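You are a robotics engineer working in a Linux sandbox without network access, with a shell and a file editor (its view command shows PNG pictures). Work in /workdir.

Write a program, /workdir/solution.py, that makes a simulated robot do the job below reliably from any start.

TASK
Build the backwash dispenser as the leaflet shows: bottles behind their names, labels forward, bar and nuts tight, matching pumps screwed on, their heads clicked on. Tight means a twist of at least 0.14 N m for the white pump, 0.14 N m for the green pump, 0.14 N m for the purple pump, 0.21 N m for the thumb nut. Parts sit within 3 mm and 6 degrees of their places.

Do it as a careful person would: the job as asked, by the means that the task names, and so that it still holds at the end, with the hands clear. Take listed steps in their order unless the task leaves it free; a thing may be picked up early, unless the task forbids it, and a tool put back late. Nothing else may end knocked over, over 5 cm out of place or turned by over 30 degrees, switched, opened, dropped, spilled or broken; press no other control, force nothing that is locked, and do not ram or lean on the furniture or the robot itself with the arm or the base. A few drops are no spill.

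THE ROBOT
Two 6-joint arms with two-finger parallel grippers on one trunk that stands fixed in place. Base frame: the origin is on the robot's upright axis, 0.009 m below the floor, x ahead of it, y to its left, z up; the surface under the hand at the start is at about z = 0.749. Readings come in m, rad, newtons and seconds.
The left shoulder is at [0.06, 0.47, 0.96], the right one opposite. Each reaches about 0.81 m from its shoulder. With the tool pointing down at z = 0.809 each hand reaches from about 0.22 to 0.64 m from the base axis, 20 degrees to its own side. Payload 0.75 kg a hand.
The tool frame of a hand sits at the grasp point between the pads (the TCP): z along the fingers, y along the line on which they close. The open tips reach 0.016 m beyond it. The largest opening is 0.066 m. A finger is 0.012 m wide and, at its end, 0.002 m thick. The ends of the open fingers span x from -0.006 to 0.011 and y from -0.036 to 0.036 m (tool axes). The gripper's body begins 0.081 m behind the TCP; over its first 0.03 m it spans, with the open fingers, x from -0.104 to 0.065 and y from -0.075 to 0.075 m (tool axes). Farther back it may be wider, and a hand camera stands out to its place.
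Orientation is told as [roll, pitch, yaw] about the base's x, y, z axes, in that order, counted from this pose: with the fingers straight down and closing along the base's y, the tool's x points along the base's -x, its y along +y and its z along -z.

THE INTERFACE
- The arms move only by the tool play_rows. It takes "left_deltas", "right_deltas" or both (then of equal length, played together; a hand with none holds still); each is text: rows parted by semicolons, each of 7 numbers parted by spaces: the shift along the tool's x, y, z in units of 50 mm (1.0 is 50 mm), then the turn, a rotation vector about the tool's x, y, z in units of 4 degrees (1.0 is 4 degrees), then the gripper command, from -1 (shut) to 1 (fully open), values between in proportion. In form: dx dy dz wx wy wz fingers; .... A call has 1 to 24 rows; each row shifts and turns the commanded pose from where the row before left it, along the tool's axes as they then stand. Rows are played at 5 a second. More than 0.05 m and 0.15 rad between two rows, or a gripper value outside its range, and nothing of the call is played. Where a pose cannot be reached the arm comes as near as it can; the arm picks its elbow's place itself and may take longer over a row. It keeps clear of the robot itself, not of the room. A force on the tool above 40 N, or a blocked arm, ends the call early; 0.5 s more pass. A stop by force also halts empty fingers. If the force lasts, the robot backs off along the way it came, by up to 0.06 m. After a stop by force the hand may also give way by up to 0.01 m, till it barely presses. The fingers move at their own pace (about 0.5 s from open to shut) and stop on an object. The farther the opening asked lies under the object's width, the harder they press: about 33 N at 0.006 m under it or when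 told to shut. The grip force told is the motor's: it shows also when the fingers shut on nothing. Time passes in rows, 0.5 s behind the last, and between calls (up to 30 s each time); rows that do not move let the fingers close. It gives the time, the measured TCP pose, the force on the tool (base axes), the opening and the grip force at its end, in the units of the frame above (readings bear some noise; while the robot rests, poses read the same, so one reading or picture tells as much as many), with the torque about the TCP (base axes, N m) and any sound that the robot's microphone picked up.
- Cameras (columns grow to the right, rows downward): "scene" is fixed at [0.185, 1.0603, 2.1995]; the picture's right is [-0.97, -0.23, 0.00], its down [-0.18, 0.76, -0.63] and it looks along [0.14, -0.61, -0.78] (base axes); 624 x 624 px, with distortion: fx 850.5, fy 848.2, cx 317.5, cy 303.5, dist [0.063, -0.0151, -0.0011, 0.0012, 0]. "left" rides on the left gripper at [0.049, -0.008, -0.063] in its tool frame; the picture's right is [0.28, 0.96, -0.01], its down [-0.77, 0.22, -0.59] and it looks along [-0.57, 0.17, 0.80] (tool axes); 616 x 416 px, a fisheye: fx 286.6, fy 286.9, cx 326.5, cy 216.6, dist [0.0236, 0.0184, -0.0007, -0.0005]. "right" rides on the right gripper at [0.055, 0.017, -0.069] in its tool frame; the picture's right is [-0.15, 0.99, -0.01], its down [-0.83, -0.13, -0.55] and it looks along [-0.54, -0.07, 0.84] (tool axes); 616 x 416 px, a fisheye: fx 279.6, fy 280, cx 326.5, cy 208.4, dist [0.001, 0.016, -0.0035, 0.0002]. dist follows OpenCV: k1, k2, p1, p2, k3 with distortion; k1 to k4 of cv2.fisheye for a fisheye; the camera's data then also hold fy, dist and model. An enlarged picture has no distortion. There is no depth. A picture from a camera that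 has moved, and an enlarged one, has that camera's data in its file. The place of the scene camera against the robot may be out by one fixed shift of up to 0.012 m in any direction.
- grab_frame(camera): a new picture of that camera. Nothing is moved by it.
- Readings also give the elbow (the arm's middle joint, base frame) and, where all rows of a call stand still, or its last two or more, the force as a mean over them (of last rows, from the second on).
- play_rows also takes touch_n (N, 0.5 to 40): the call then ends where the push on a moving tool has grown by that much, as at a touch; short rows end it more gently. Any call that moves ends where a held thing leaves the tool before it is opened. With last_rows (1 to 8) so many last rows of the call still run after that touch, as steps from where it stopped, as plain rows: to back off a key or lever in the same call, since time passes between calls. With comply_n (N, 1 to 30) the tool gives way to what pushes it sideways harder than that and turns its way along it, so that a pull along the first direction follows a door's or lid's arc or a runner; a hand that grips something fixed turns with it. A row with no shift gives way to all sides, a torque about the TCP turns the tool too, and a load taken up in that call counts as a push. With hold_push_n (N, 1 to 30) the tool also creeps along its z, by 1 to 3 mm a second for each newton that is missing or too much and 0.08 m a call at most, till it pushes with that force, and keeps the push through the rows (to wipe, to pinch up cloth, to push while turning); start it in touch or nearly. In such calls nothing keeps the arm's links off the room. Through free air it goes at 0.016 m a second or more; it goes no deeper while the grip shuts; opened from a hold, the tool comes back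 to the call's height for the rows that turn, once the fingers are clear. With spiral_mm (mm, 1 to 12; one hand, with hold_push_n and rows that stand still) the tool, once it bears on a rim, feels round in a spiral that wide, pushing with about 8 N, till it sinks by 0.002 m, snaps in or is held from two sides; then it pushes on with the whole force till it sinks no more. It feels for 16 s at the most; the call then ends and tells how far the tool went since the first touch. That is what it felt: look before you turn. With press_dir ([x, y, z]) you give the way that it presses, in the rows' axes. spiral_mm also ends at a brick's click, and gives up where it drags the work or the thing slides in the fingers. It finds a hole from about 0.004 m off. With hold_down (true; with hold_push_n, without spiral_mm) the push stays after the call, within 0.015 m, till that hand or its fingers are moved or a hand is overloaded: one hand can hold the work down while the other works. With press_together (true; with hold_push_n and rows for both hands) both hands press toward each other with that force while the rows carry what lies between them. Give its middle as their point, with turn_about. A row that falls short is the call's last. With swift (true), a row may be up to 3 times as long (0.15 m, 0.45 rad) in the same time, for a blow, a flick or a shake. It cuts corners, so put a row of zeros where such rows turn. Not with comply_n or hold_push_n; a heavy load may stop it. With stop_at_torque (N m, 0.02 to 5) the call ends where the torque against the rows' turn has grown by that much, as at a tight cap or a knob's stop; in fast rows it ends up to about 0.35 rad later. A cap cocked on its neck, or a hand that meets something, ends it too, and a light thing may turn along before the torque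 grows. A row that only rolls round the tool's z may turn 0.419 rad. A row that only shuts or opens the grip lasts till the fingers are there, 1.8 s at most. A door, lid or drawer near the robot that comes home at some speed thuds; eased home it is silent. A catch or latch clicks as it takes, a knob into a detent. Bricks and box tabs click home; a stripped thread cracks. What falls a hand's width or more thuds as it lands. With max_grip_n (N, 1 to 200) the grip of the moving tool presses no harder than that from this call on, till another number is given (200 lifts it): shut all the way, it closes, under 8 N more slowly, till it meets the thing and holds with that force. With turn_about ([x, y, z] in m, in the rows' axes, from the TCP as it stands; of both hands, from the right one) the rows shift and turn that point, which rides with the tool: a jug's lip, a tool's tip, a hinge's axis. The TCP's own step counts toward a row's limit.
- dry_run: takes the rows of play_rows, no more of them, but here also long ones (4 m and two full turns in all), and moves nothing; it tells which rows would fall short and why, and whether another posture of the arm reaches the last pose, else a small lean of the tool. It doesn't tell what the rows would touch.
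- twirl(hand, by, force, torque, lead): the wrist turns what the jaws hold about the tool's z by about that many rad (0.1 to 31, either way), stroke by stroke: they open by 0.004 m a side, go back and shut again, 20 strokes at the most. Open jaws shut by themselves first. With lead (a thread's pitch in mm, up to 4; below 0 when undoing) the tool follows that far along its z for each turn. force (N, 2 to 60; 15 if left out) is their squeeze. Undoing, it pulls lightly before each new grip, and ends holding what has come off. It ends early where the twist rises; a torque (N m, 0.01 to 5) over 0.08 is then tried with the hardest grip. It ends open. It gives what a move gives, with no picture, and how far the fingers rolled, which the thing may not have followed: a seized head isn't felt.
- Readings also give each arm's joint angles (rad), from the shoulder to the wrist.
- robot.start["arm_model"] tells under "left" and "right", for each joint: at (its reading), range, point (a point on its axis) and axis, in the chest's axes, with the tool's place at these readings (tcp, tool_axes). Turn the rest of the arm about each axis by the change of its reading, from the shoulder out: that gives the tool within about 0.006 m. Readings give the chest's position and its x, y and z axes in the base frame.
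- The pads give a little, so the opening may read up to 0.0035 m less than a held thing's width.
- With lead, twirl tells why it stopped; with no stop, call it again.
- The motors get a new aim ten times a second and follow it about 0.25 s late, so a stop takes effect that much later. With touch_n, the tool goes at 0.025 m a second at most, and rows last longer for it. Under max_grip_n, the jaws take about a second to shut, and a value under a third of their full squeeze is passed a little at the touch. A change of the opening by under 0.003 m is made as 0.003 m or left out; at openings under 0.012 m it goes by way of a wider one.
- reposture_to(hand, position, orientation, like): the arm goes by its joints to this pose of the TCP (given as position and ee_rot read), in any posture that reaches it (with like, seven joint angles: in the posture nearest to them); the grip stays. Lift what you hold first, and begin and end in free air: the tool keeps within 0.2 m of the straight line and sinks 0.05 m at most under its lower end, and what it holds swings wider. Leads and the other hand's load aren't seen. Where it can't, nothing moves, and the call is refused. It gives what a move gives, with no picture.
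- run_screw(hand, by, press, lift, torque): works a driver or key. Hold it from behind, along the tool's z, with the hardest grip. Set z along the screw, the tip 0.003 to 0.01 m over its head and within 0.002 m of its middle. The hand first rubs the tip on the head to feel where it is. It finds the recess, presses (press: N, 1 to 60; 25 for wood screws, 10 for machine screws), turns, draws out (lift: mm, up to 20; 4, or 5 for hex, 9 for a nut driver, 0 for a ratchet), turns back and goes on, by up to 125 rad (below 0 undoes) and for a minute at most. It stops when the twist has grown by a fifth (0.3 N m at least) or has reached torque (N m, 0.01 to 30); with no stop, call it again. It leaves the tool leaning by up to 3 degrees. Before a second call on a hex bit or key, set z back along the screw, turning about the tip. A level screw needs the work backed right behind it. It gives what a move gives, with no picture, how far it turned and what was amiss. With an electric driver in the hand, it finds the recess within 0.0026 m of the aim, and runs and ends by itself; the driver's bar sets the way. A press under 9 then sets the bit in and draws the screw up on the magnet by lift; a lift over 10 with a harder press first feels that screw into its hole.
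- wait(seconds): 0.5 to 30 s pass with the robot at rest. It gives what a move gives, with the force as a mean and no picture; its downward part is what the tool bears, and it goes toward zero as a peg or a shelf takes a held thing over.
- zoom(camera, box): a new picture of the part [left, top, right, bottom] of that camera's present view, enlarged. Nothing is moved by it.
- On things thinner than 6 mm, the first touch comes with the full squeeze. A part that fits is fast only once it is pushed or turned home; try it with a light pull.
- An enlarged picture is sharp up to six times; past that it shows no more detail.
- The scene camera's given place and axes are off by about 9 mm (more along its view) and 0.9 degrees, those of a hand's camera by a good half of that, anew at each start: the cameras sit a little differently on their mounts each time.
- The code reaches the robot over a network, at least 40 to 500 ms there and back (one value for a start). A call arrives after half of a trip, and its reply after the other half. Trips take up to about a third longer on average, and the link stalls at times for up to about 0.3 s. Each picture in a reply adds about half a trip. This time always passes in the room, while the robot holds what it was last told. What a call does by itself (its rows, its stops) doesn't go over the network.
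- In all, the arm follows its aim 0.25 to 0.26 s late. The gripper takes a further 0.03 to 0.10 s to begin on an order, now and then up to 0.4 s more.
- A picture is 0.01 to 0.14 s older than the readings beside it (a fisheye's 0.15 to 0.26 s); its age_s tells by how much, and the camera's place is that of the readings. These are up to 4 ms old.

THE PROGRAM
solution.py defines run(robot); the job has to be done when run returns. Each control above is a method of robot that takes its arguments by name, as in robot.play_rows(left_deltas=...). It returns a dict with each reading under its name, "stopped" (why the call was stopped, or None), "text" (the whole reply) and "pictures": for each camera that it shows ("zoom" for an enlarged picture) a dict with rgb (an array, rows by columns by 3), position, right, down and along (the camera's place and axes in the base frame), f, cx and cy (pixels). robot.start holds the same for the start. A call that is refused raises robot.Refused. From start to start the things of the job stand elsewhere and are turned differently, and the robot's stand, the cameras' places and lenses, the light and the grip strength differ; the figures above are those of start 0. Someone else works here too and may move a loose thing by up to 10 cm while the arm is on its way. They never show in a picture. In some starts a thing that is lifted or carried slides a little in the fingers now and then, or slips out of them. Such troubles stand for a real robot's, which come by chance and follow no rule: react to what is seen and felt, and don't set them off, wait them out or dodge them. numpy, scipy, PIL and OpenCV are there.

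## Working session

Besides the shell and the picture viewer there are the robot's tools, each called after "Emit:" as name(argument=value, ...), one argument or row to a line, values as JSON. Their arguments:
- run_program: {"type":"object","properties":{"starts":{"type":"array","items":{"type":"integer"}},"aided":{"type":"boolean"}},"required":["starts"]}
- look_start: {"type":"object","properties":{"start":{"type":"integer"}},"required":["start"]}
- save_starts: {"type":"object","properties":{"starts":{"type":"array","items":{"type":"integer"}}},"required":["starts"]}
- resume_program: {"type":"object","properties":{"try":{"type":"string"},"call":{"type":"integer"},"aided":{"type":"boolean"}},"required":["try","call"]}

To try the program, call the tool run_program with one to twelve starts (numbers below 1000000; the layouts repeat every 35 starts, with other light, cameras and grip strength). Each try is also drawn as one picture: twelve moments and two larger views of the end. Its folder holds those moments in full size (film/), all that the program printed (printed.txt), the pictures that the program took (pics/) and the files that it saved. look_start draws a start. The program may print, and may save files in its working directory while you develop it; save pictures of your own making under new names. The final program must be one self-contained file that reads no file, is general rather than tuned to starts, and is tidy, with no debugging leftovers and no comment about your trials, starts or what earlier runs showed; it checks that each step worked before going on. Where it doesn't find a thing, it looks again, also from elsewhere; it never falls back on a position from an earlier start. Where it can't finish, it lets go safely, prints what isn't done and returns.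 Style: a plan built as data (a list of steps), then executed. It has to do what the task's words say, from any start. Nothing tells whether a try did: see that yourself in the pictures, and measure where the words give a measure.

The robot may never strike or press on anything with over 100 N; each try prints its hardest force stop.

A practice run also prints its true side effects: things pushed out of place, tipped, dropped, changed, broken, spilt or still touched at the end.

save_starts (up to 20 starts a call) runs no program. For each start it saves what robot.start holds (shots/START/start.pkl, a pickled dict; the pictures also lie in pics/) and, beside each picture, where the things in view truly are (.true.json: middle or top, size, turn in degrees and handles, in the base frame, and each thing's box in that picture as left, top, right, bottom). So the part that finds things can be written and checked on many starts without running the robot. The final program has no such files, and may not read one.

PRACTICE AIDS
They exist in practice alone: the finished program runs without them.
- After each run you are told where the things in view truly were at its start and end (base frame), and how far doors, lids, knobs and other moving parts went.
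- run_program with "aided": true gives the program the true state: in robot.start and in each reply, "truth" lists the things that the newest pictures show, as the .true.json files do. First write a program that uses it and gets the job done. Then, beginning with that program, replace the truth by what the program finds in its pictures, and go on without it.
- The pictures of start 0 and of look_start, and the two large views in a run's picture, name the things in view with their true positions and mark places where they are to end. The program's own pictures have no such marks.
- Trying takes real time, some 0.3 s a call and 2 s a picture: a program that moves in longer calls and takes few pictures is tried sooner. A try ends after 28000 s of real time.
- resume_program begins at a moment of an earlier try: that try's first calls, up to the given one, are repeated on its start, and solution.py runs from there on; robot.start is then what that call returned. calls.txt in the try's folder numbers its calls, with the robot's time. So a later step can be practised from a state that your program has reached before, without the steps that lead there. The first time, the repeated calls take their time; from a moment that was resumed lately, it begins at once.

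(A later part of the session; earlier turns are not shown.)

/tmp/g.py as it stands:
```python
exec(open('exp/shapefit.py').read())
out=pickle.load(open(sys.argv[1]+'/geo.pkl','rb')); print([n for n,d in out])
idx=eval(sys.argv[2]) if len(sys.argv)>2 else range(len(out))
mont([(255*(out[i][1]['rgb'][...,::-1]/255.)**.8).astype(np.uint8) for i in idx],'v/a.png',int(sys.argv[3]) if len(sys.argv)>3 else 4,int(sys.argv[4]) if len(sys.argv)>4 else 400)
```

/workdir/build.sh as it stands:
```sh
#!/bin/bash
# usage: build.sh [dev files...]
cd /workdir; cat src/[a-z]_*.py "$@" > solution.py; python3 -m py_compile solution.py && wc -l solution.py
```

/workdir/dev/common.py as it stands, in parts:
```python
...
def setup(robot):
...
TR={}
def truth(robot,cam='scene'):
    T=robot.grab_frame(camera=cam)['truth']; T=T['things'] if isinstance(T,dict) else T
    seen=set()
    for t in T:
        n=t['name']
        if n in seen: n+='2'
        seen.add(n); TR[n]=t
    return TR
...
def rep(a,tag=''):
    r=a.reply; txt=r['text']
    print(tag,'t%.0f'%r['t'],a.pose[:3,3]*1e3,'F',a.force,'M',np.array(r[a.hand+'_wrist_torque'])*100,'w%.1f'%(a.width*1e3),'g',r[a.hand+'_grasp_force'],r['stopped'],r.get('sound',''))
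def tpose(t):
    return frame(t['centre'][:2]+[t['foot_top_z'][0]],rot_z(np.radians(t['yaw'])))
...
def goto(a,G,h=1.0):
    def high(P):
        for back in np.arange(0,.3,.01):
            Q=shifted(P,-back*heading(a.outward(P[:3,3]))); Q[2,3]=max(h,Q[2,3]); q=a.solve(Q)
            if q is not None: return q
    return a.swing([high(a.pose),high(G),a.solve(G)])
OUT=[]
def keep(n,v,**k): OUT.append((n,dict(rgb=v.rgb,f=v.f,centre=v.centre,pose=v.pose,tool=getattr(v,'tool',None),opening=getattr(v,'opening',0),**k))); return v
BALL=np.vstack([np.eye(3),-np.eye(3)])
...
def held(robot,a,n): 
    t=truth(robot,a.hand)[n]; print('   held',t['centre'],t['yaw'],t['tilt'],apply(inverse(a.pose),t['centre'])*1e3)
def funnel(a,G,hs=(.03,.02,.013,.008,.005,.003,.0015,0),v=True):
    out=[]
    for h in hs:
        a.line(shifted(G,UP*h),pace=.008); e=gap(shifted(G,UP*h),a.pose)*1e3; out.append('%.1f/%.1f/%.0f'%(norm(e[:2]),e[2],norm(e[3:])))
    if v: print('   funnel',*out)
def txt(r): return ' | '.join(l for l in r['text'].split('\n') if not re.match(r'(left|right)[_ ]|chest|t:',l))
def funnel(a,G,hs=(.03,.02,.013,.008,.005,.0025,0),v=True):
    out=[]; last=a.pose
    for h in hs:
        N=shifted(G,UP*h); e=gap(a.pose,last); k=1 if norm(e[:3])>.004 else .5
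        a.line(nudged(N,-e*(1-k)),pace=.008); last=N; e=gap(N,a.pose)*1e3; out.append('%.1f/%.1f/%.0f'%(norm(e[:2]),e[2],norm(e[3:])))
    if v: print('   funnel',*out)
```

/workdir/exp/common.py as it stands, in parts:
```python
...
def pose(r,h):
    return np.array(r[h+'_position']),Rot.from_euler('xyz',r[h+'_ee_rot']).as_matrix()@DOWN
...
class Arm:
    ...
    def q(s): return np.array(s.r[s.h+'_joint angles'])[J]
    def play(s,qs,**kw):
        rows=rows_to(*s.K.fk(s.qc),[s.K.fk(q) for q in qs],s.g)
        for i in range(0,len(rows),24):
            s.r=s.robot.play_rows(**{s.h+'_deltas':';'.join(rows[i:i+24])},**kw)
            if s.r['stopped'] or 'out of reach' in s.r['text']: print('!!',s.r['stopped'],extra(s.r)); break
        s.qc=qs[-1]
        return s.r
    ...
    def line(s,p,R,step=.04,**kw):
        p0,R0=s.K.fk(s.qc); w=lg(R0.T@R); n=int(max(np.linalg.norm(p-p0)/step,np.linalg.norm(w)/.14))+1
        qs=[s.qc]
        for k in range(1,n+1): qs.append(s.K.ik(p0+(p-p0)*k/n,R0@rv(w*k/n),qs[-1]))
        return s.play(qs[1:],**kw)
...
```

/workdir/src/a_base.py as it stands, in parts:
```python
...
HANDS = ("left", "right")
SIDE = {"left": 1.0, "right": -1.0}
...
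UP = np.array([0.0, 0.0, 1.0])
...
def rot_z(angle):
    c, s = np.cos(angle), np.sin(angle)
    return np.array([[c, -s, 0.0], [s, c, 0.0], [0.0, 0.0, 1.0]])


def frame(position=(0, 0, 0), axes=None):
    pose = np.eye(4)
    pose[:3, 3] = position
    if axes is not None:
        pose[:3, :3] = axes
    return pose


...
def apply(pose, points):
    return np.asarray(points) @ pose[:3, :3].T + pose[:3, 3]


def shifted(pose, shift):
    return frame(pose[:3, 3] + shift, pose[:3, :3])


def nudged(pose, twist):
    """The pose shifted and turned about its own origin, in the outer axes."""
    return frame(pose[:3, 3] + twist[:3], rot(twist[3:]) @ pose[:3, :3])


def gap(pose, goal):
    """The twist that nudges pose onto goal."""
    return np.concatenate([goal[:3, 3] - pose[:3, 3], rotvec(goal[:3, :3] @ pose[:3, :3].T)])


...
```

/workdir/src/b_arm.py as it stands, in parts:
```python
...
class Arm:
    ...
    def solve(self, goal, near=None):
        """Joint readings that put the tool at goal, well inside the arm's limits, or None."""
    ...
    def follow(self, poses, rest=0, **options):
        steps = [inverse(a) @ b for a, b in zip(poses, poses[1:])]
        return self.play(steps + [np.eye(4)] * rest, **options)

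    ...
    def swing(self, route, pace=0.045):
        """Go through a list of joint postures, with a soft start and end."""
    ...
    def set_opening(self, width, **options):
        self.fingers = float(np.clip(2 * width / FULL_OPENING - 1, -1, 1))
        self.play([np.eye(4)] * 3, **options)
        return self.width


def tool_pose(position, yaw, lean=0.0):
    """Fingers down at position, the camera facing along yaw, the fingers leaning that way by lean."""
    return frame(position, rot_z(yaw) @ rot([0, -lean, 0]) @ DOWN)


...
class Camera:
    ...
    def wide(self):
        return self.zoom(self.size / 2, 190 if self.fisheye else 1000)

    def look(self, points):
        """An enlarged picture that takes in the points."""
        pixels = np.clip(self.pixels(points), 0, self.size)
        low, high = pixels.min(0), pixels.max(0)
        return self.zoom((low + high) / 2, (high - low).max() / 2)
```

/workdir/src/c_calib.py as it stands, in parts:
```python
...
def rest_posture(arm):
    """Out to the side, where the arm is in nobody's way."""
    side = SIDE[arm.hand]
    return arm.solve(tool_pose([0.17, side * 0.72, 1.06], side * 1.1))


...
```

View /workdir/v/a.png

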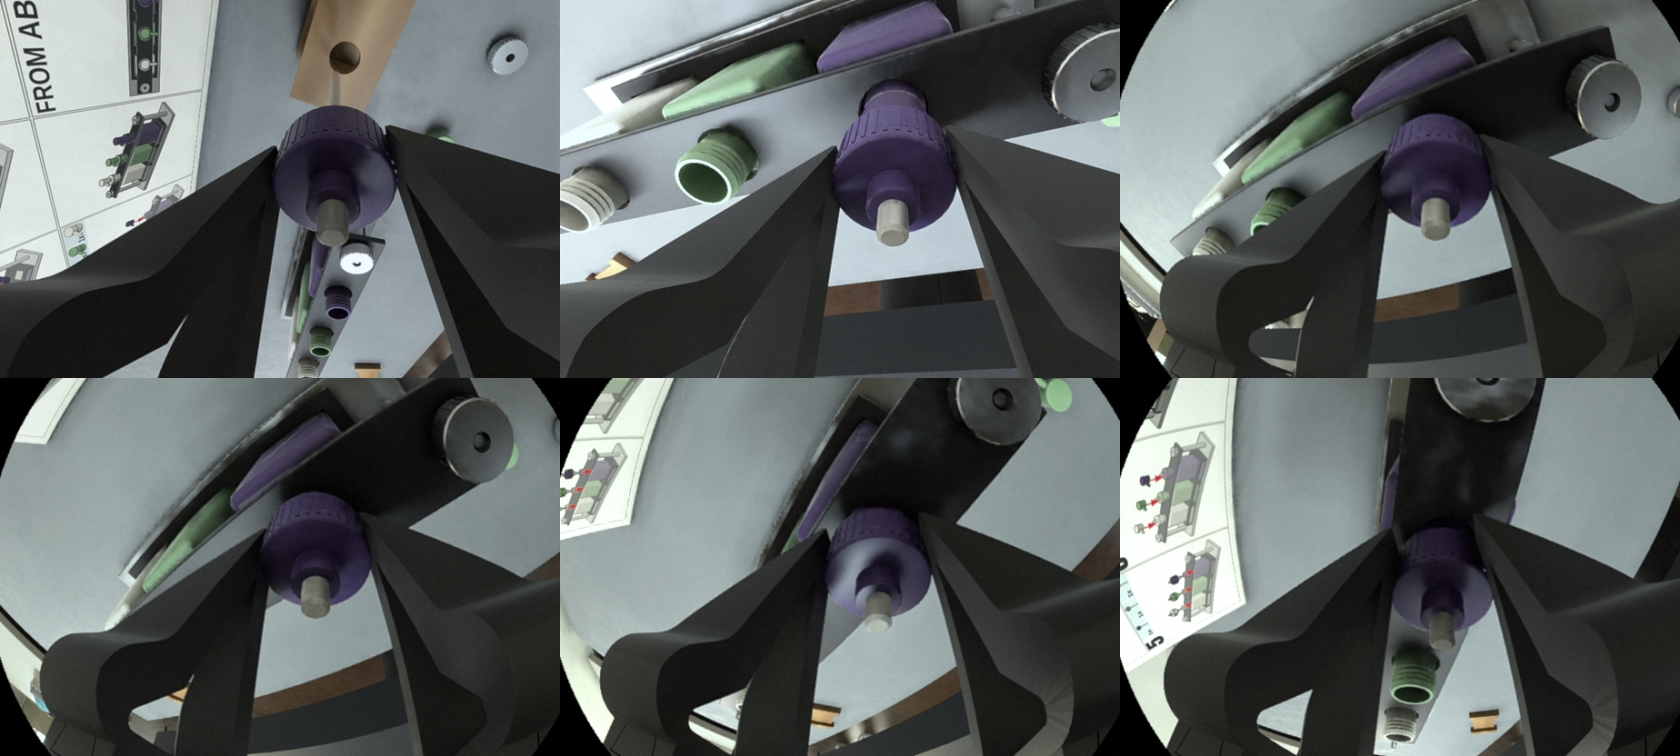

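```bash
cd /workdir; tail -1 runs/018_start7/calls.txt | cut -c1-100; cat > dev/e1.py <<'EOF'
def run(robot):
    arms,cams=setup(robot); a=arms['right']; T=truth(robot); off=np.array([.0015,0,0]); n='purple pump head'
    A=tpose(T[n]); A=shifted(A@frame([0,-.0112,0]),off); print(T[n])
    P=np.array([.419,-.047,.830+.0611])+off
    G=A@tool_pose([0,0,.022],np.pi/2)
    a.fingers=2*.046/.066-1; goto(a,shifted(G,UP*.05),1.0);keep(n,cams['right'].wide()); funnel(a,G); a.set_opening(0); rep(a,'grip')
    a.line(shifted(G,UP*.05),pace=.01); held(robot,a,n); keep(n,cams['right'].wide())
    G=tool_pose(P+UP*.022+[.002,0,0],np.pi)
    goto(a,shifted(G,UP*.05),.97); funnel(a,shifted(G,UP*.003)); held(robot,a,n); keep(n,cams['right'].wide()); rep(a)
    for i in range(4): a.line(shifted(a.pose,-UP*.003),pace=.002); rep(a,'press')
    held(robot,a,n)
    a.play([np.eye(4)]*3,hold_push_n=10,spiral_mm=4); rep(a,'spiral'); print(txt(a.reply)); held(robot,a,n)
    for i in range(6):
        a.line(shifted(a.pose,-UP*.004),pace=.002,rest=2); rep(a,'press'); print(txt(a.reply))
    held(robot,a,n); keep(n,cams['right'].wide())
    pickle.dump(OUT,open('geo.pkl','wb'))
EOF
./build.sh dev/common.py dev/e1.py
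```

```text
549 590.5 s play_rows
716 solution.py
```

Emit:
resume_program(
  try="018_start7",
  call=549,
  aided=true,
)

```text
start 7: the program ran to its end; ended at 653 s after 43 calls; force stops 0; side effects: bw pump purple is still touched; bw head purple is still touched; picture: runs/019_start7/film.png
truly, at the start (base frame, m): dispenser base middle [0.42, 0.029, 0.798], turned -90.0 degrees; white shampoo bottle middle [0.528, 0.204, 0.796], turned 97.0 degrees; green conditioner bottle middle [0.386, 0.329, 0.796], turned -81.0 degrees; purple toner bottle middle [0.461, 0.355, 0.796], turned -110.0 degrees; locking bar middle [0.253, 0.357, 0.752], turned -58.0 degrees; white pump middle [0.452, -0.387, 0.813], turned -32.0 degrees; white pump head middle [0.259, -0.364, 0.747], turned -110.0 degrees; green pump middle [0.463, -0.324, 0.813], turned 37.0 degrees; green pump head middle [0.358, -0.178, 0.747], turned 103.0 degrees; purple pump middle [0.473, -0.262, 0.813], turned -100.0 degrees; purple pump head middle [0.245, -0.303, 0.747], turned -72.0 degrees; thumb nut middle [0.283, -0.135, 0.743], turned -134.0 degrees; thumb nut middle [0.327, -0.268, 0.743], turned 124.0 degrees; pump stand middle [0.463, -0.324, 0.787], turned -100.0 degrees
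truly, at the end (base frame, m): dispenser base middle [0.419, 0.029, 0.798], turned -90.0 degrees; white shampoo bottle middle [0.42, 0.105, 0.809], turned -90.0 degrees; green conditioner bottle middle [0.42, 0.029, 0.809], turned -90.0 degrees; purple toner bottle middle [0.419, -0.047, 0.808], turned -90.0 degrees; locking bar middle [0.419, 0.029, 0.844], turned -90.0 degrees; white pump middle [0.451, -0.387, 0.813], turned -30.0 degrees; white pump head middle [0.259, -0.364, 0.747], turned -110.0 degrees; green pump head middle [0.358, -0.178, 0.747], turned 103.0 degrees; purple pump middle [0.419, -0.047, 0.83], turned -67.0 degrees; purple pump head middle [0.416, -0.039, 0.887], turned 88.0 degrees; thumb nut middle [0.419, -0.112, 0.855], turned -90.0 degrees; thumb nut middle [0.327, -0.268, 0.743], turned 124.0 degrees; leaflet middle [0.693, -0.095, 0.872], turned -97.0 degrees; pump stand middle [0.459, -0.324, 0.787], turned -98.0 degrees
{'name': 'purple pump head', 'centre': [0.245, -0.303, 0.747], 'size': [0.026, 0.048, 0.021], 'yaw': -72.0, 'tilt': 0, 'foot_top_z': [0.736, 0.757]}
   funnel 3.1/-0.3/13 1.9/0.5/4 1.1/-0.1/4 1.0/0.1/3 1.2/-0.4/4 1.0/0.4/4 1.5/2.2/6
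grip t607 [ 234.9 -307.6  760.2] F [-0.  -0.   3.5] M [-1. -3.  3.] w5.1 g 31.2 None 
   held [0.24, -0.306, 0.786] -71.0 2 [-11.7   1.2  12.6]
   funnel 1.6/-6.0/13 1.1/-12.8/25 0.6/-3.6/5 0.6/-1.6/4 0.5/0.6/2 0.5/-1.6/2 0.9/-0.4/2
   held [0.407, -0.048, 0.903] 91.0 1 [-15.2   0.2  12.7]
 t625 [422.2 -47.8 915.7] F [13.6 16.6  1.5] M [-19.  11.   2.] w5.1 g 30.6 None 
press t627 [422.6 -47.5 913.3] F [13.4 15.7  1.8] M [-18.  13.  -4.] w5.1 g 30.7 None 
press t628 [422.4 -47.5 910.7] F [13.2 16.3  1.9] M [-16.  14.  -1.] w5.1 g 31.2 None 
press t629 [423.  -47.4 909.2] F [12.1 15.5  0.4] M [-19.  13.   1.] w5.1 g 30.9 None 
press t630 [422.8 -47.5 906.2] F [11.4 14.6  1.4] M [-18.  13.   1.] w5.1 g 31.6 None 
   held [0.408, -0.047, 0.893] 91.0 0 [-14.8  -0.4  13.1]
spiral t642 [430.7 -42.8 896.7] F [ 2.   2.  10.2] M [ 8. -8.  4.] w5.1 g 31.1 stopped in row 3 (right hand): it sank and bears again, or is held from two sides; the commanded pose is now the measured one 
the right tool went since the first touch: [0.0072, 0.0036, -0.0091] | stopped in row 3 (right hand): it sank and bears again, or is held from two sides; the commanded pose is now the measured one
   held [0.415, -0.043, 0.89] 91.0 16 [-16.    0.6   6. ]
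press t644 [431.1 -42.2 896.5] F [4.2 5.  8.7] M [-19.  23.  -3.] w5.1 g 31.3 None 

press t646 [431.2 -42.  892.6] F [ 8.7 10.8  6.8] M [-17.  14.  -5.] w5.5 g 31.1 None 

press t648 [431.7 -41.5 891.8] F [ 8.2 10.2  9.5] M [-21.  21.   3.] w5.1 g 31.4 None 

press t649 [432.2 -40.9 890.6] F [ 9.  11.6 10.4] M [-19.  26.   2.] w5.1 g 31.4 None 

press t651 [432.4 -40.8 889. ] F [ 9.1 10.8 10. ] M [-18.  23.   1.] w5.5 g 31.3 None 

press t653 [433.  -40.3 888.7] F [ 9.4 11.2 13.5] M [-17.  28.   1.] w5.5 g 30.7 None 

   held [0.416, -0.039, 0.887] 88.0 27 [-17.1  -1.1   0.7]
```

```bash
cd /workdir; sed -i 's/frame(\[0,-.0112,0\])/frame([0,.0112,0])/; s/tool_pose(\[0,0,.022\],np.pi\/2)/tool_pose([0,0,.024],np.pi\/2)/; s/UP\*.022+\[.002,0,0\],np.pi)/UP*.024+[.002,0,0],0)/' dev/e1.py; ./build.sh dev/common.py dev/e1.py
```

```text
716 solution.py
```

Emit:
resume_program(
  try="018_start7",
  call=549,
  aided=true,
)

```text
start 7: the program ran to its end; ended at 643 s after 42 calls; force stops 0; side effects: bw head purple is still touched; picture: runs/020_start7/film.png
truly, at the start (base frame, m): dispenser base middle [0.42, 0.029, 0.798], turned -90.0 degrees; white shampoo bottle middle [0.528, 0.204, 0.796], turned 97.0 degrees; green conditioner bottle middle [0.386, 0.329, 0.796], turned -81.0 degrees; purple toner bottle middle [0.461, 0.355, 0.796], turned -110.0 degrees; locking bar middle [0.253, 0.357, 0.752], turned -58.0 degrees; white pump middle [0.452, -0.387, 0.813], turned -32.0 degrees; white pump head middle [0.259, -0.364, 0.747], turned -110.0 degrees; green pump middle [0.463, -0.324, 0.813], turned 37.0 degrees; green pump head middle [0.358, -0.178, 0.747], turned 103.0 degrees; purple pump middle [0.473, -0.262, 0.813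], turned -100.0 degrees; purple pump head middle [0.245, -0.303, 0.747], turned -72.0 degrees; thumb nut middle [0.283, -0.135, 0.743], turned -134.0 degrees; thumb nut middle [0.327, -0.268, 0.743], turned 124.0 degrees; pump stand middle [0.463, -0.324, 0.787], turned -100.0 degrees
truly, at the end (base frame, m): dispenser base middle [0.419, 0.029, 0.798], turned -90.0 degrees; white shampoo bottle middle [0.42, 0.105, 0.809], turned -90.0 degrees; green conditioner bottle middle [0.42, 0.029, 0.809], turned -90.0 degrees; purple toner bottle middle [0.42, -0.046, 0.809], turned -90.0 degrees; locking bar middle [0.419, 0.029, 0.844], turned -90.0 degrees; white pump middle [0.451, -0.387, 0.813], turned -30.0 degrees; white pump head middle [0.259, -0.364, 0.747], turned -110.0 degrees; green pump middle [0.459, -0.324, 0.813], turned 39.0 degrees; green pump head middle [0.358, -0.178, 0.747], turned 103.0 degrees; purple pump middle [0.42, -0.046, 0.831], turned -67.0 degrees; purple pump head middle [0.419, -0.046, 0.904], turned -89.0 degrees; thumb nut middle [0.419, -0.112, 0.855], turned -90.0 degrees; thumb nut middle [0.327, -0.268, 0.743], turned 124.0 degrees; leaflet middle [0.693, -0.095, 0.872], turned -97.0 degrees; pump stand middle [0.459, -0.324, 0.787], turned -98.0 degrees
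{'name': 'purple pump head', 'centre': [0.245, -0.303, 0.747], 'size': [0.026, 0.048, 0.021], 'yaw': -72.0, 'tilt': 0, 'foot_top_z': [0.736, 0.757]}
   funnel 3.9/0.3/5 2.1/0.2/8 1.0/-0.3/9 0.7/0.2/7 3.1/-1.7/14 2.8/-0.7/12 0.7/-0.1/5
grip t607 [ 257.4 -299.3  759.7] F [-1.5 -0.8  4.8] M [  9. -20.   3.] w23.8 g 31.2 None 
   held [0.239, -0.307, 0.788] -72.0 1 [12.4  0.6 12.7]
   funnel 3.5/-5.1/8 0.6/-15.4/27 1.1/-0.2/5 1.7/3.8/10 1.9/-3.3/2 1.7/1.5/3 1.7/4.4/4
   held [0.409, -0.049, 0.91] -90.0 1 [13.  -0.3 12.5]
 t621 [422.  -48.6 922.5] F [-1.4 -1.4 -2.1] M [-19.  10.  -4.] w23.8 g 30.6 None 
press t623 [423.3 -46.9 921.9] F [ 9.8 11.6  3. ] M [-19.   7.  -2.] w23.8 g 30.6 None 
press t624 [423.8 -46.7 920.6] F [ 9.6 11.4  2.8] M [-18.  12.  -1.] w23.8 g 31.1 None 
press t625 [423.2 -47.5 915. ] F [ 8.8 11.8  1.9] M [-19.   7.  -2.] w23.8 g 31.2 None 
press t626 [423.5 -46.9 914.6] F [10.2 12.9  6. ] M [-20.  15.  -3.] w23.8 g 31.0 None 
   held [0.411, -0.047, 0.902] -90.0 1 [12.6 -0.1 12.5]
spiral t632 [430.7 -47.3 905.1] F [7.6 7.5 9.4] M [14. -2. -2.] w23.0 g 28.0 stopped in row 3 (right hand): it sank and bears again, or is held from two sides; the commanded pose is now the measured one 
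the right tool went since the first touch: [0.0065, -0.0009, -0.0095] | stopped in row 3 (right hand): it sank and bears again, or is held from two sides; the commanded pose is now the measured one
   held [0.416, -0.047, 0.903] -89.0 37 [14.8  0.1  1.5]
press t634 [431.2 -46.6 905. ] F [7.6 8.7 8.6] M [-17.  21.   0.] w23.0 g 28.5 None 

press t636 [431.6 -45.9 904.7] F [ 9.9 10.3 11.4] M [-14.  22.   1.] w23.0 g 27.8 None 

press t637 [432.2 -45.8 904.7] F [ 9.   9.4 13. ] M [-20.  25.   6.] w22.6 g 27.9 None 

press t639 [432.5 -46.2 904.5] F [ 8.4  9.2 14.8] M [-16.  21.   1.] w22.6 g 28.2 None 

press t641 [433.4 -45.7 904.4] F [ 7.6  7.8 16.8] M [-20.  19.   0.] w22.6 g 27.4 None 

press t642 [433.8 -45.9 903.5] F [ 7.2  7.2 18.4] M [-17.  24.   5.] w22.6 g 27.3 None 

   held [0.419, -0.046, 0.904] -89.0 38 [14.7 -0.2 -1.4]
```

```bash
cd /workdir; cat > dev/e1.py <<'EOF'
def run(robot):
    arms,cams=setup(robot); a=arms['right']; L=arms['left']; T=truth(robot); off=np.array([.0015,0,0])
    def under(n):
        a.swing([a.solve(tool_pose([.3,-.3,1.0],1.2)),a.solve(tool_pose([.33,-.07,1.08],np.pi/2,1.2))])
        L.swing([L.solve(tool_pose([.33,.03,1.08],-np.pi/2,.95))]); keep(n,cams['left'].look(apply(a.pose,[0,0,.02])+.025*BALL),other=a.pose)
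        L.swing([rest_posture(L)]);a.swing([a.solve(tool_pose([.3,-.3,1.0],1.2))])
    A=frame(np.array([.327,-.268,.736])); G=A@tool_pose([0,0,.0185],1)
    a.fingers=2*.046/.066-1; goto(a,shifted(G,UP*.05),1.0); funnel(a,G); a.set_opening(0); a.line(shifted(G,UP*.05)); under('nut')
    goto(a,shifted(G,UP*.05),1.0); funnel(a,G); a.set_opening(.046); a.line(shifted(G,UP*.05))
    n='purple pump head'
    A=tpose(T[n]); A=shifted(A@frame([0,.0112,0]),off*0)
    P=np.array([.419,-.047,.830+.0611])
    G=A@tool_pose([0,0,.021],np.pi/2)@frame([-.003,0,0])
    goto(a,shifted(G,UP*.05),.85);keep(n,cams['right'].wide()); funnel(a,G); a.set_opening(0); rep(a,'grip')
    a.line(shifted(G,UP*.05),pace=.01); held(robot,a,n); under(n)
    G=tool_pose(P+UP*.021+off,0)@frame([-.003,0,0])
    goto(a,shifted(G,UP*.05),.97); funnel(a,shifted(G,UP*.004)); keep(n,cams['right'].wide()); rep(a)
    for i in range(14):
        t=truth(robot,'right')[n]; e=apply(tpose(t),[0,.0112,0])-P; print(e*1e3,t['tilt'],a.force,txt(a.reply)); e[2]=.0022/.6
        a.line(shifted(a.pose,-e*.6),pace=.002)
        if t['tilt']>8: break
    keep(n,cams['right'].wide())
    a.set_opening(.046); a.line(shifted(G,UP*.03)); held(robot,a,n); keep(n,cams['right'].wide())
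    pickle.dump(OUT,open('geo.pkl','wb'))
EOF
./build.sh dev/common.py dev/e1.py
```

```text
724 solution.py
```

Emit:
resume_program(
  try="018_start7",
  call=549,
  aided=true,
)

```text
start 7: the program ran to its end; ended at 713 s after 92 calls; force stops 0; side effects: none; picture: runs/021_start7/film.png
truly, at the start (base frame, m): dispenser base middle [0.42, 0.029, 0.798], turned -90.0 degrees; white shampoo bottle middle [0.528, 0.204, 0.796], turned 97.0 degrees; green conditioner bottle middle [0.386, 0.329, 0.796], turned -81.0 degrees; purple toner bottle middle [0.461, 0.355, 0.796], turned -110.0 degrees; locking bar middle [0.253, 0.357, 0.752], turned -58.0 degrees; white pump middle [0.452, -0.387, 0.813], turned -32.0 degrees; white pump head middle [0.259, -0.364, 0.747], turned -110.0 degrees; green pump middle [0.463, -0.324, 0.813], turned 37.0 degrees; green pump head middle [0.358, -0.178, 0.747], turned 103.0 degrees; purple pump middle [0.473, -0.262, 0.813], turned -100.0 degrees; purple pump head middle [0.245, -0.303, 0.747], turned -72.0 degrees; thumb nut middle [0.283, -0.135, 0.743], turned -134.0 degrees; thumb nut middle [0.327, -0.268, 0.743], turned 124.0 degrees; pump stand middle [0.463, -0.324, 0.787], turned -100.0 degrees
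truly, at the end (base frame, m): dispenser base middle [0.419, 0.029, 0.798], turned -90.0 degrees; white shampoo bottle middle [0.42, 0.105, 0.809], turned -90.0 degrees; green conditioner bottle middle [0.42, 0.029, 0.809], turned -90.0 degrees; purple toner bottle middle [0.419, -0.047, 0.809], turned -90.0 degrees; locking bar middle [0.419, 0.029, 0.844], turned -90.0 degrees; white pump middle [0.451, -0.387, 0.813], turned -30.0 degrees; white pump head middle [0.259, -0.364, 0.747], turned -110.0 degrees; green pump middle [0.459, -0.324, 0.813], turned 39.0 degrees; green pump head middle [0.358, -0.178, 0.747], turned 103.0 degrees; purple pump middle [0.419, -0.047, 0.83], turned -67.0 degrees; purple pump head middle [0.408, -0.047, 0.898], turned -93.0 degrees; thumb nut middle [0.419, -0.112, 0.855], turned -90.0 degrees; thumb nut middle [0.326, -0.266, 0.743], turned 126.0 degrees; leaflet middle [0.693, -0.095, 0.872], turned -97.0 degrees; pump stand middle [0.459, -0.324, 0.787], turned -98.0 degrees
   funnel 4.2/0.5/12 4.1/-1.2/14 3.3/-1.6/11 0.7/-0.3/3 0.7/-0.3/2 0.9/0.0/3 0.2/0.2/2
   funnel 4.9/-1.5/8 3.5/-1.1/13 1.1/-0.5/4 1.0/-0.3/4 1.0/0.1/4 0.3/-0.1/2 0.4/-0.2/2
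   funnel 2.3/0.4/11 1.2/-0.2/8 0.8/-0.2/5 1.2/-0.4/5 0.6/-0.4/5 2.1/-0.4/7 1.8/-0.5/6
grip t655 [ 258.5 -299.5  756.3] F [-0.5 -0.2  6.4] M [ 6. -2.  2.] w22.6 g 31.6 None 
   held [0.238, -0.306, 0.788] -72.0 2 [14.1  0.8  9.9]
   funnel 2.7/-2.7/13 1.6/0.1/6 0.3/-5.5/11 0.3/-3.7/11 0.2/-5.4/11 1.7/-9.4/13 1.8/-4.9/11
 t690 [422.3 -48.4 911.2] F [-0.1 -1.2 -5.3] M [20. -7.  3.] w21.8 g 30.7 None 
[ 0.2 -1.6  1.9] 2 [-0.1 -1.2 -5.3] 
[ 1.2 -0.6  3.9] 2 [-1.3 -3.1 -5.4] 
[0.2 0.4 3.9] 2 [ 4.8  6.6 -1.1] 
[1.2 1.4 3.9] 2 [10.9 12.   1.2] 
[ 0.2  0.4 -1.1] 2 [13.2 16.9  1. ] 
[ 0.2  0.4 -2.1] 2 [13.9 15.4  2. ] 
[ 0.2  0.4 -2.1] 2 [12.7 14.7  3.8] 
[ 0.2  0.4 -3.1] 2 [12.  14.8  3. ] 
[ 0.2  0.4 -3.1] 2 [12.4 13.7  4.4] 
[ 0.2  0.4 -4.1] 2 [12.5 13.9  4. ] 
[ 0.2  0.4 -4.1] 3 [11.  13.3  6.1] 
[ 0.2  0.4 -4.1] 3 [11.6 12.4  7.5] 
[ 0.2  0.4 -5.1] 3 [10.8 13.1  7.4] 
[ 0.2  0.4 -5.1] 3 [10.5 11.2  9.8] 
   held [0.408, -0.047, 0.898] -93.0 4 [15.1 -0.3 48.5]
```

```bash
cd /workdir; python3 /tmp/g.py runs/021_start7 "range(6)" 3 500
```

```text
['nut', 'purple pump head', 'purple pump head', 'purple pump head', 'purple pump head', 'purple pump head']
```

View /workdir/v/a.png

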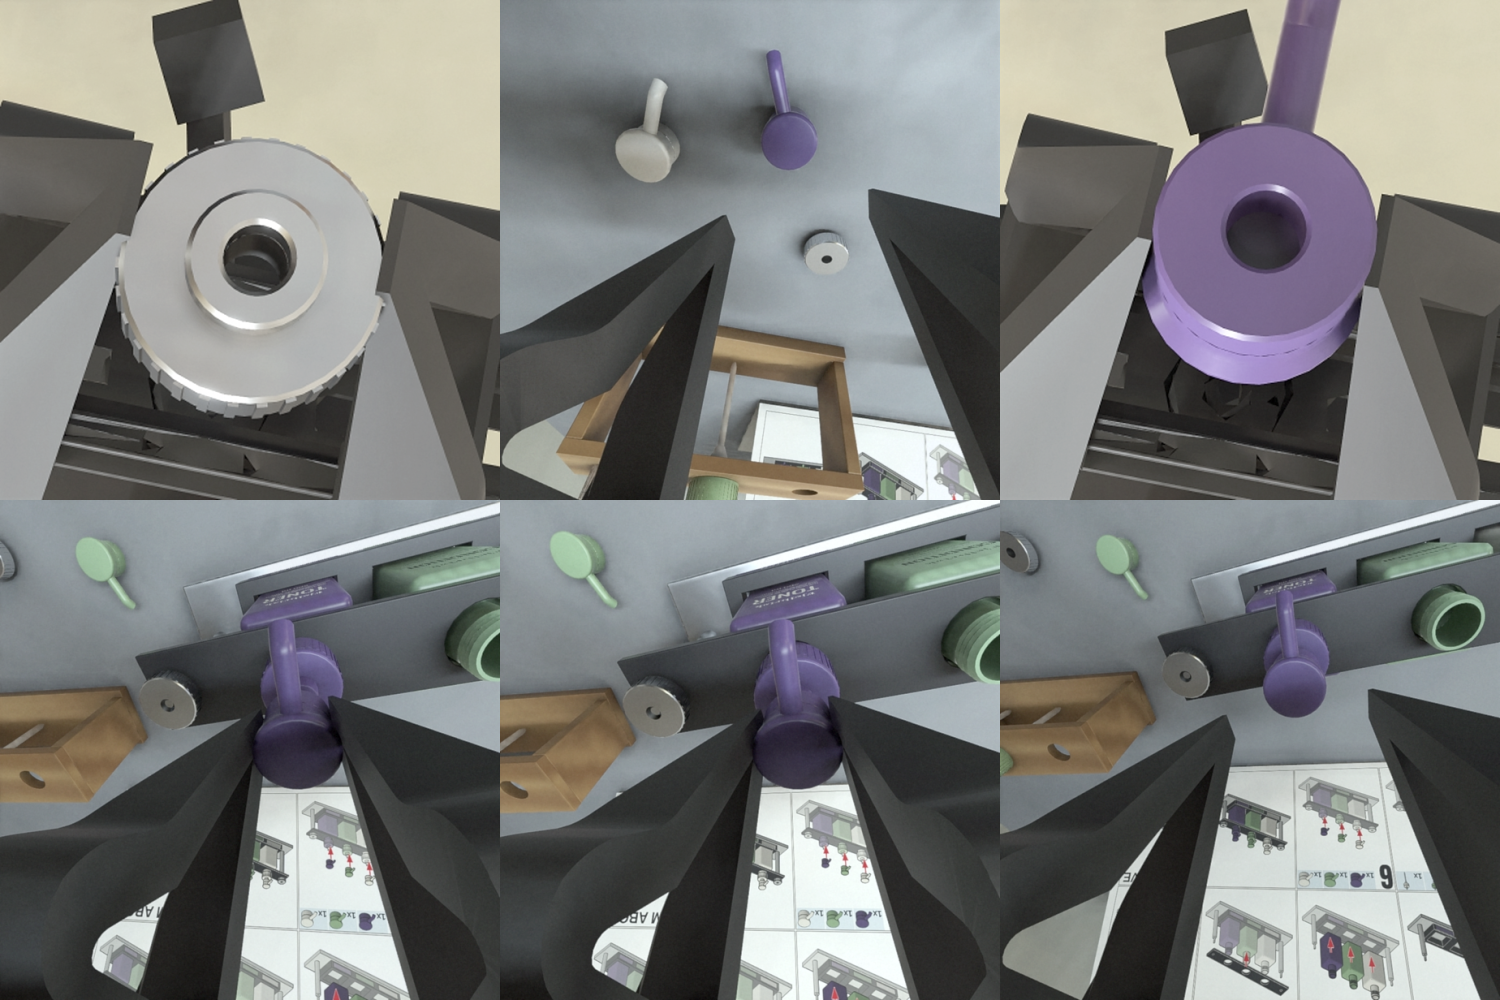

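```bash
cd /workdir; tail -1 runs/021_start7/calls.txt; cat > dev/e1.py <<'EOF'
def run(robot):
    arms,cams=setup(robot); a=arms['right']; off=np.array([.0015,0,0]); n='purple pump head'
    G=tool_pose(np.array([.419,-.047,.909+.016])+off,0)@frame([-.003,0,0])
    a.set_opening(.008); funnel(a,G,(.012,.008,.004,0))
    for i in range(18):
        e=gap(a.pose,G); e[2]=-.008; e[3:]=0
        a.line(nudged(a.pose,e*.6),pace=.003); t=truth(robot,'right')[n]; print(t['centre'],t['yaw'],t['tilt'],gap(G,a.pose)*1e3,a.force,txt(a.reply))
        if a.force[2]>30: break
    a.line(shifted(a.pose,UP*.09)); a.set_opening(.046); held(robot,a,n); keep(n,cams['right'].wide())
    G=shifted(G,-UP*.018); funnel(a,G); a.set_opening(0)
    for i in range(4): a.play([frame(axes=rot_z(.05))]); print(a.reply['right_wrist_torque'][2],truth(robot,'right')[n]['yaw'],TR['purple pump']['yaw'])
    for i in range(6): a.line(shifted(a.pose,UP*.006)); print(a.force,a.pose[2,3],truth(robot,'right')[n]['centre'],txt(a.reply))
EOF
./build.sh dev/common.py dev/e1.py
```

```text
641 712.7 s zoom
712 solution.py
```

Emit:
resume_program(
  try="021_start7",
  call=641,
  aided=true,
)

```text
start 7: the program ran to its end; ended at 759 s after 58 calls; force stops 0; side effects: the hand isn't clear of bw head purple; picture: runs/022_start7/film.png
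truly, at the start (base frame, m): dispenser base middle [0.42, 0.029, 0.798], turned -90.0 degrees; white shampoo bottle middle [0.528, 0.204, 0.796], turned 97.0 degrees; green conditioner bottle middle [0.386, 0.329, 0.796], turned -81.0 degrees; purple toner bottle middle [0.461, 0.355, 0.796], turned -110.0 degrees; locking bar middle [0.253, 0.357, 0.752], turned -58.0 degrees; white pump middle [0.452, -0.387, 0.813], turned -32.0 degrees; white pump head middle [0.259, -0.364, 0.747], turned -110.0 degrees; green pump middle [0.463, -0.324, 0.813], turned 37.0 degrees; green pump head middle [0.358, -0.178, 0.747], turned 103.0 degrees; purple pump middle [0.473, -0.262, 0.813], turned -100.0 degrees; purple pump head middle [0.245, -0.303, 0.747], turned -72.0 degrees; thumb nut middle [0.283, -0.135, 0.743], turned -134.0 degrees; thumb nut middle [0.327, -0.268, 0.743], turned 124.0 degrees; pump stand middle [0.463, -0.324, 0.787], turned -100.0 degrees
truly, at the end (base frame, m): dispenser base middle [0.419, 0.029, 0.798], turned -90.0 degrees; white shampoo bottle middle [0.42, 0.105, 0.809], turned -90.0 degrees; green conditioner bottle middle [0.42, 0.029, 0.809], turned -90.0 degrees; purple toner bottle middle [0.418, -0.047, 0.809], turned -90.0 degrees; locking bar middle [0.419, 0.029, 0.844], turned -90.0 degrees; white pump middle [0.451, -0.387, 0.813], turned -30.0 degrees; white pump head middle [0.259, -0.364, 0.747], turned -110.0 degrees; green pump middle [0.459, -0.324, 0.813], turned 39.0 degrees; green pump head middle [0.358, -0.178, 0.747], turned 103.0 degrees; purple pump middle [0.418, -0.047, 0.83], turned -67.0 degrees; purple pump head middle [0.408, -0.045, 0.893], turned -106.0 degrees; thumb nut middle [0.419, -0.112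, 0.855], turned -90.0 degrees; thumb nut middle [0.326, -0.266, 0.743], turned 126.0 degrees; leaflet middle [0.693, -0.095, 0.872], turned -97.0 degrees; pump stand middle [0.459, -0.324, 0.787], turned -98.0 degrees
   funnel 1.2/1.6/5 2.6/3.4/10 0.6/-4.8/8 0.5/-0.8/7
[0.409, -0.046, 0.899] -95.0 0 [ 0.4  0.1 -0.9 -1.5  2.7  0. ] [3.2 2.8 5.2] 
[0.409, -0.046, 0.898] -95.0 0 [ 0.7  0.6 -1.9  4.7 -2.3 -0.2] [ 8.7 11.3 14.2] 
[0.409, -0.046, 0.897] -95.0 1 [ 0.8  0.5 -2.1 10.2 -7.7 -0.5] [ 8.1 10.4 17.2] 
[0.41, -0.045, 0.897] -95.0 1 [  1.    0.3  -2.7  15.8 -13.4  -0.3] [ 8.2  8.8 18.1] 
[0.41, -0.045, 0.896] -95.0 2 [  0.9   0.4  -3.1  20.3 -17.    0.1] [ 6.1  7.6 21.7] 
[0.41, -0.046, 0.894] -95.0 2 [  0.7  -0.1  -5.1  24.8 -20.6  -0.3] [ 4.2  4.6 18.5] 
[0.409, -0.046, 0.893] -95.0 2 [  0.6  -0.1  -6.7  30.4 -25.5  -0.5] [ 5.4  6.8 25.5] 
[0.41, -0.045, 0.893] -95.0 2 [  0.9   0.3  -6.5  35.  -29.1  -0.5] [ 5.7  7.8 28.5] 
[0.41, -0.045, 0.893] -95.0 2 [  1.    0.6  -6.5  41.9 -34.5  -2.1] [ 4.3  6.7 31.8] 
   held [0.409, -0.046, 0.893] -95.0 2 [12.9 -1.6 80.2]
   funnel 1.0/-19.9/38 0.7/-0.9/4 0.6/2.8/12 1.1/3.3/11 0.4/5.0/10 0.9/6.6/16 1.1/7.9/12
0.1 -98.0 -68.0
0.13 -100.0 -68.0
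0.1 -103.0 -68.0
0.06 -106.0 -69.0
[-12.1 -14.3  -5.8] 0.9153228043287251 [0.408, -0.045, 0.894] 
[-12.1 -15.3 -10.5] 0.9155117451520817 [0.408, -0.045, 0.894] 
[-12.1 -16.5 -16.4] 0.9155478507140259 [0.408, -0.045, 0.894] 
[-1.5 -1.9 -1.3] 0.9246589366385598 [0.408, -0.045, 0.893] stopped in row 2 (right hand): the held thing left the tool; the commanded pose is now the measured one
[ -9.6 -11.5  -4.8] 0.9288724054281517 [0.408, -0.045, 0.893] 
[-10.8 -12.1  -3.7] 0.9362454668232556 [0.408, -0.045, 0.893]
```

```bash
cd /workdir; cat > dev/e2.py <<'EOF'
def run(robot):
    arms={h:Arm(robot,h) for h in HANDS}; log=[]
    for h,a in arms.items():
        a.swing([a.solve(tool_pose([.45,SIDE[h]*.8,1.0],0))]); q0=a.q.copy(); c=0; L=[]
        for d,n in [(40,8)]+[(4,1)]*6+[(4,6)]*6+[(.3,1)]*10+[(-60,12)]+[(-4,1)]*6+[(-4,6)]*6+[(-.3,1)]*10+[(60,12)]+[(4,1)]*3+[(-3,1)]+[(.05,1),(-.05,1)]*5:
            a.follow([a.chain.pose(q0+(c+d*k/n)*1e-3) for k in range(n+1)]); c+=d
            L.append(np.r_[c,c-(a.q-q0)*1e3])
        L=np.array(L); log.append(L)
        print(h,'play',L[1:13,1:].mean(0)-L[24:36,1:].mean(0),'first',L[23,1:]-L[24:36,1:].mean(0),L[46,1:]-L[1:13,1:].mean(0))
        print(' sd',*[np.hypot(L[i:j,1:].std(0),L[i+23:j+23,1:].std(0))*.75 for i,j in((1,7),(7,13),(13,23))],L[-10:,1:].std(0))
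    pickle.dump(log,open('log.pkl','wb'))
EOF
./build.sh dev/common.py dev/e2.py
```

```text
711 solution.py
```

Emit:
run_program(
  starts=[7,0,12],
  aided=true,
)

```text
start 7: the program ran to its end; ended at 156 s after 124 calls; force stops 0; side effects: none; picture: runs/023_start7/film.png
truly, at the start (base frame, m): dispenser base middle [0.42, 0.029, 0.798], turned -90.0 degrees; white shampoo bottle middle [0.528, 0.204, 0.796], turned 97.0 degrees; green conditioner bottle middle [0.386, 0.329, 0.796], turned -81.0 degrees; purple toner bottle middle [0.461, 0.355, 0.796], turned -110.0 degrees; locking bar middle [0.253, 0.357, 0.752], turned -58.0 degrees; white pump middle [0.452, -0.387, 0.813], turned -32.0 degrees; white pump head middle [0.259, -0.364, 0.747], turned -110.0 degrees; green pump middle [0.463, -0.324, 0.813], turned 37.0 degrees; green pump head middle [0.358, -0.178, 0.747], turned 103.0 degrees; purple pump middle [0.473, -0.262, 0.813], turned -100.0 degrees; purple pump head middle [0.245, -0.303, 0.747], turned -72.0 degrees; thumb nut middle [0.283, -0.135, 0.743], turned -134.0 degrees; thumb nut middle [0.327, -0.268, 0.743], turned 124.0 degrees; pump stand middle [0.463, -0.324, 0.787], turned -100.0 degrees
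truly, at the end (base frame, m): dispenser base middle [0.42, 0.029, 0.798], turned -90.0 degrees; white shampoo bottle middle [0.528, 0.204, 0.796], turned 97.0 degrees; green conditioner bottle middle [0.386, 0.329, 0.796], turned -81.0 degrees; purple toner bottle middle [0.461, 0.355, 0.796], turned -110.0 degrees; locking bar middle [0.253, 0.357, 0.752], turned -58.0 degrees; white pump middle [0.452, -0.387, 0.813], turned -32.0 degrees; white pump head middle [0.259, -0.364, 0.747], turned -110.0 degrees; green pump middle [0.463, -0.324, 0.813], turned 37.0 degrees; green pump head middle [0.358, -0.178, 0.747], turned 103.0 degrees; purple pump middle [0.473, -0.262, 0.813], turned -100.0 degrees; purple pump head middle [0.245, -0.303, 0.747], turned -72.0 degrees; thumb nut middle [0.283, -0.135, 0.743], turned -134.0 degrees; thumb nut middle [0.327, -0.268, 0.743], turned 124.0 degrees
left play [ 5.7 46.  -6.2  4.3 14.7  1.9] first [-1.6  1.8 -4.4  1.2 -0.7 -1.8] [-3.1 -3.5  9.5  5.4  0.5  2.5]
 sd [1.2 0.9 2.5 1.9 1.5 1.5] [0.8 2.9 3.9 1.7 3.8 1.7] [0.9 1.1 1.3 2.8 2.7 1.2] [0. 0. 0. 0. 0. 0.]
right play [ 3.8 50.  -7.5  3.7 17.2  5.6] first [ 0.9  2.1 -2.5  0.5  2.9 -1.5] [-2.1 -6.7 16.8  3.5 -8.6 -2. ]
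 sd [1.  1.5 2.1 2.1 2.3 2.8] [0.7 2.1 3.7 1.9 3.4 2.8] [0.4 2.4 1.  0.9 3.7 0.8] [0.1 0.2 0.1 0.1 1.1 0.4]

start 0: the program ran to its end; ended at 161 s after 124 calls; force stops 0; side effects: none; picture: runs/023_start0/film.png
truly, at the start (base frame, m): dispenser base middle [0.518, 0.0, 0.806], turned 124.0 degrees; white shampoo bottle middle [0.553, 0.294, 0.804], turned -109.0 degrees; green conditioner bottle middle [0.549, 0.153, 0.804], turned -88.0 degrees; purple toner bottle middle [0.638, 0.326, 0.804], turned -117.0 degrees; locking bar middle [0.46, 0.327, 0.765], turned 54.0 degrees; white pump middle [0.511, -0.311, 0.82], turned -93.0 degrees; white pump head middle [0.353, -0.396, 0.759], turned 76.0 degrees; green pump middle [0.494, -0.256, 0.82], turned -64.0 degrees; green pump head middle [0.293, -0.324, 0.759], turned -60.0 degrees; purple pump middle [0.529, -0.367, 0.82], turned -136.0 degrees; purple pump head middle [0.4, -0.267, 0.759], turned 116.0 degrees; thumb nut middle [0.314, -0.141, 0.756], turned -51.0 degrees; thumb nut middle [0.299, -0.248, 0.756], turned 93.0 degrees; pump stand middle [0.511, -0.311, 0.796], turned -73.0 degrees; bar rest middle [0.459, 0.333, 0.756], turned -104.0 degrees
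truly, at the end (base frame, m): dispenser base middle [0.518, 0.0, 0.806], turned 124.0 degrees; white shampoo bottle middle [0.553, 0.294, 0.804], turned -109.0 degrees; green conditioner bottle middle [0.549, 0.153, 0.804], turned -88.0 degrees; purple toner bottle middle [0.638, 0.326, 0.804], turned -117.0 degrees; locking bar middle [0.46, 0.327, 0.765], turned 54.0 degrees; white pump middle [0.511, -0.311, 0.82], turned -93.0 degrees; white pump head middle [0.353, -0.396, 0.759], turned 76.0 degrees; green pump middle [0.494, -0.256, 0.82], turned -64.0 degrees; green pump head middle [0.293, -0.324, 0.759], turned -60.0 degrees; purple pump middle [0.529, -0.367, 0.82], turned -136.0 degrees; purple pump head middle [0.4, -0.267, 0.759], turned 116.0 degrees; thumb nut middle [0.314, -0.141, 0.756], turned -51.0 degrees; thumb nut middle [0.299, -0.248, 0.756], turned 93.0 degrees
left play [  5.9  51.2 -13.7   4.4  14.7   2.4] first [ 0.1 -0.3 -2.7 -0.8 -5.5  0.7] [ 1.4 -4.4 10.4 -0.5 -0.3  4.1]
 sd [1.  3.3 4.7 1.8 4.1 1.5] [1.  1.8 3.3 1.4 2.6 1.7] [0.4 1.4 1.8 1.  2.7 0.9] [0.7 0.1 0.3 0.  0.4 0.1]
right play [  3.6  51.8 -15.8   5.2  18.7   3. ] first [-0.3 -2.3 -4.8  1.6 -1.7 -2.2] [-3.4 -0.6  2.6  3.5  0.7  2.3]
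 sd [1.6 3.1 3.5 2.1 3.  2.2] [1.6 2.5 4.7 1.6 4.  2.5] [0.7 2.7 4.3 0.9 3.  0.8] [0.  0.  0.1 0.  0.9 0. ]

start 12: the program ran to its end; ended at 143 s after 124 calls; force stops 0; side effects: none; picture: runs/023_start12/film.png
truly, at the start (base frame, m): dispenser base middle [0.499, 0.04, 0.805], turned 65.0 degrees; white shampoo bottle middle [0.514, 0.355, 0.803], turned -82.0 degrees; green conditioner bottle middle [0.65, 0.353, 0.803], turned 165.0 degrees; purple toner bottle middle [0.55, 0.268, 0.803], turned -142.0 degrees; locking bar middle [0.429, 0.357, 0.762], turned -108.0 degrees; white pump middle [0.51, -0.286, 0.819], turned -40.0 degrees; white pump head middle [0.419, -0.161, 0.758], turned -58.0 degrees; green pump middle [0.516, -0.343, 0.819], turned 53.0 degrees; green pump head middle [0.47, -0.415, 0.758], turned -93.0 degrees; purple pump middle [0.503, -0.228, 0.819], turned 16.0 degrees; purple pump head middle [0.309, -0.256, 0.758], turned -107.0 degrees; thumb nut middle [0.358, -0.053, 0.754], turned -97.0 degrees; thumb nut middle [0.328, -0.174, 0.754], turned -51.0 degrees; pump stand middle [0.51, -0.286, 0.795], turned -83.0 degrees; bar rest middle [0.423, 0.355, 0.754], turned -102.0 degrees; leaflet middle [0.733, -0.009, 0.885], turned -103.0 degrees
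truly, at the end (base frame, m): dispenser base middle [0.499, 0.04, 0.805], turned 65.0 degrees; white shampoo bottle middle [0.514, 0.355, 0.803], turned -82.0 degrees; green conditioner bottle middle [0.65, 0.353, 0.803], turned 165.0 degrees; purple toner bottle middle [0.55, 0.268, 0.803], turned -142.0 degrees; locking bar middle [0.429, 0.357, 0.762], turned -108.0 degrees; white pump middle [0.51, -0.286, 0.819], turned -40.0 degrees; white pump head middle [0.419, -0.161, 0.758], turned -58.0 degrees; green pump middle [0.516, -0.343, 0.819], turned 53.0 degrees; green pump head middle [0.47, -0.415, 0.758], turned -93.0 degrees; purple pump middle [0.503, -0.228, 0.819], turned 16.0 degrees; purple pump head middle [0.309, -0.256, 0.758], turned -107.0 degrees; thumb nut middle [0.358, -0.053, 0.754], turned -97.0 degrees; thumb nut middle [0.328, -0.174, 0.754], turned -51.0 degrees; bar rest middle [0.423, 0.355, 0.754], turned -102.0 degrees
left play [ 4.2 48.3 -6.5  3.  13.6  1.7] first [-0.6  3.6 -3.5  3.6  2.8  3.3] [-3.  -5.3 11.   3.4 -0.4  1.2]
 sd [0.5 2.5 4.2 1.5 3.8 1.2] [1.3 2.4 4.  1.5 2.7 1.9] [0.5 1.1 1.3 0.8 2.5 0.6] [0.  0.2 0.9 0.2 1.4 0.2]
right play [  4.8  45.7 -12.3   3.3  16.5  -1.7] first [ 2.2 -1.2 -5.3  1.5  0.8  1.6] [-1.6 -9.1 21.1  3.6 -8.5  1.4]
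 sd [1.3 3.1 2.6 2.  2.7 1.7] [0.7 2.9 3.8 1.8 3.1 1.2] [0.8 2.5 3.  1.4 3.6 1. ] [0.  0.2 1.2 0.2 1.4 0.1]
```

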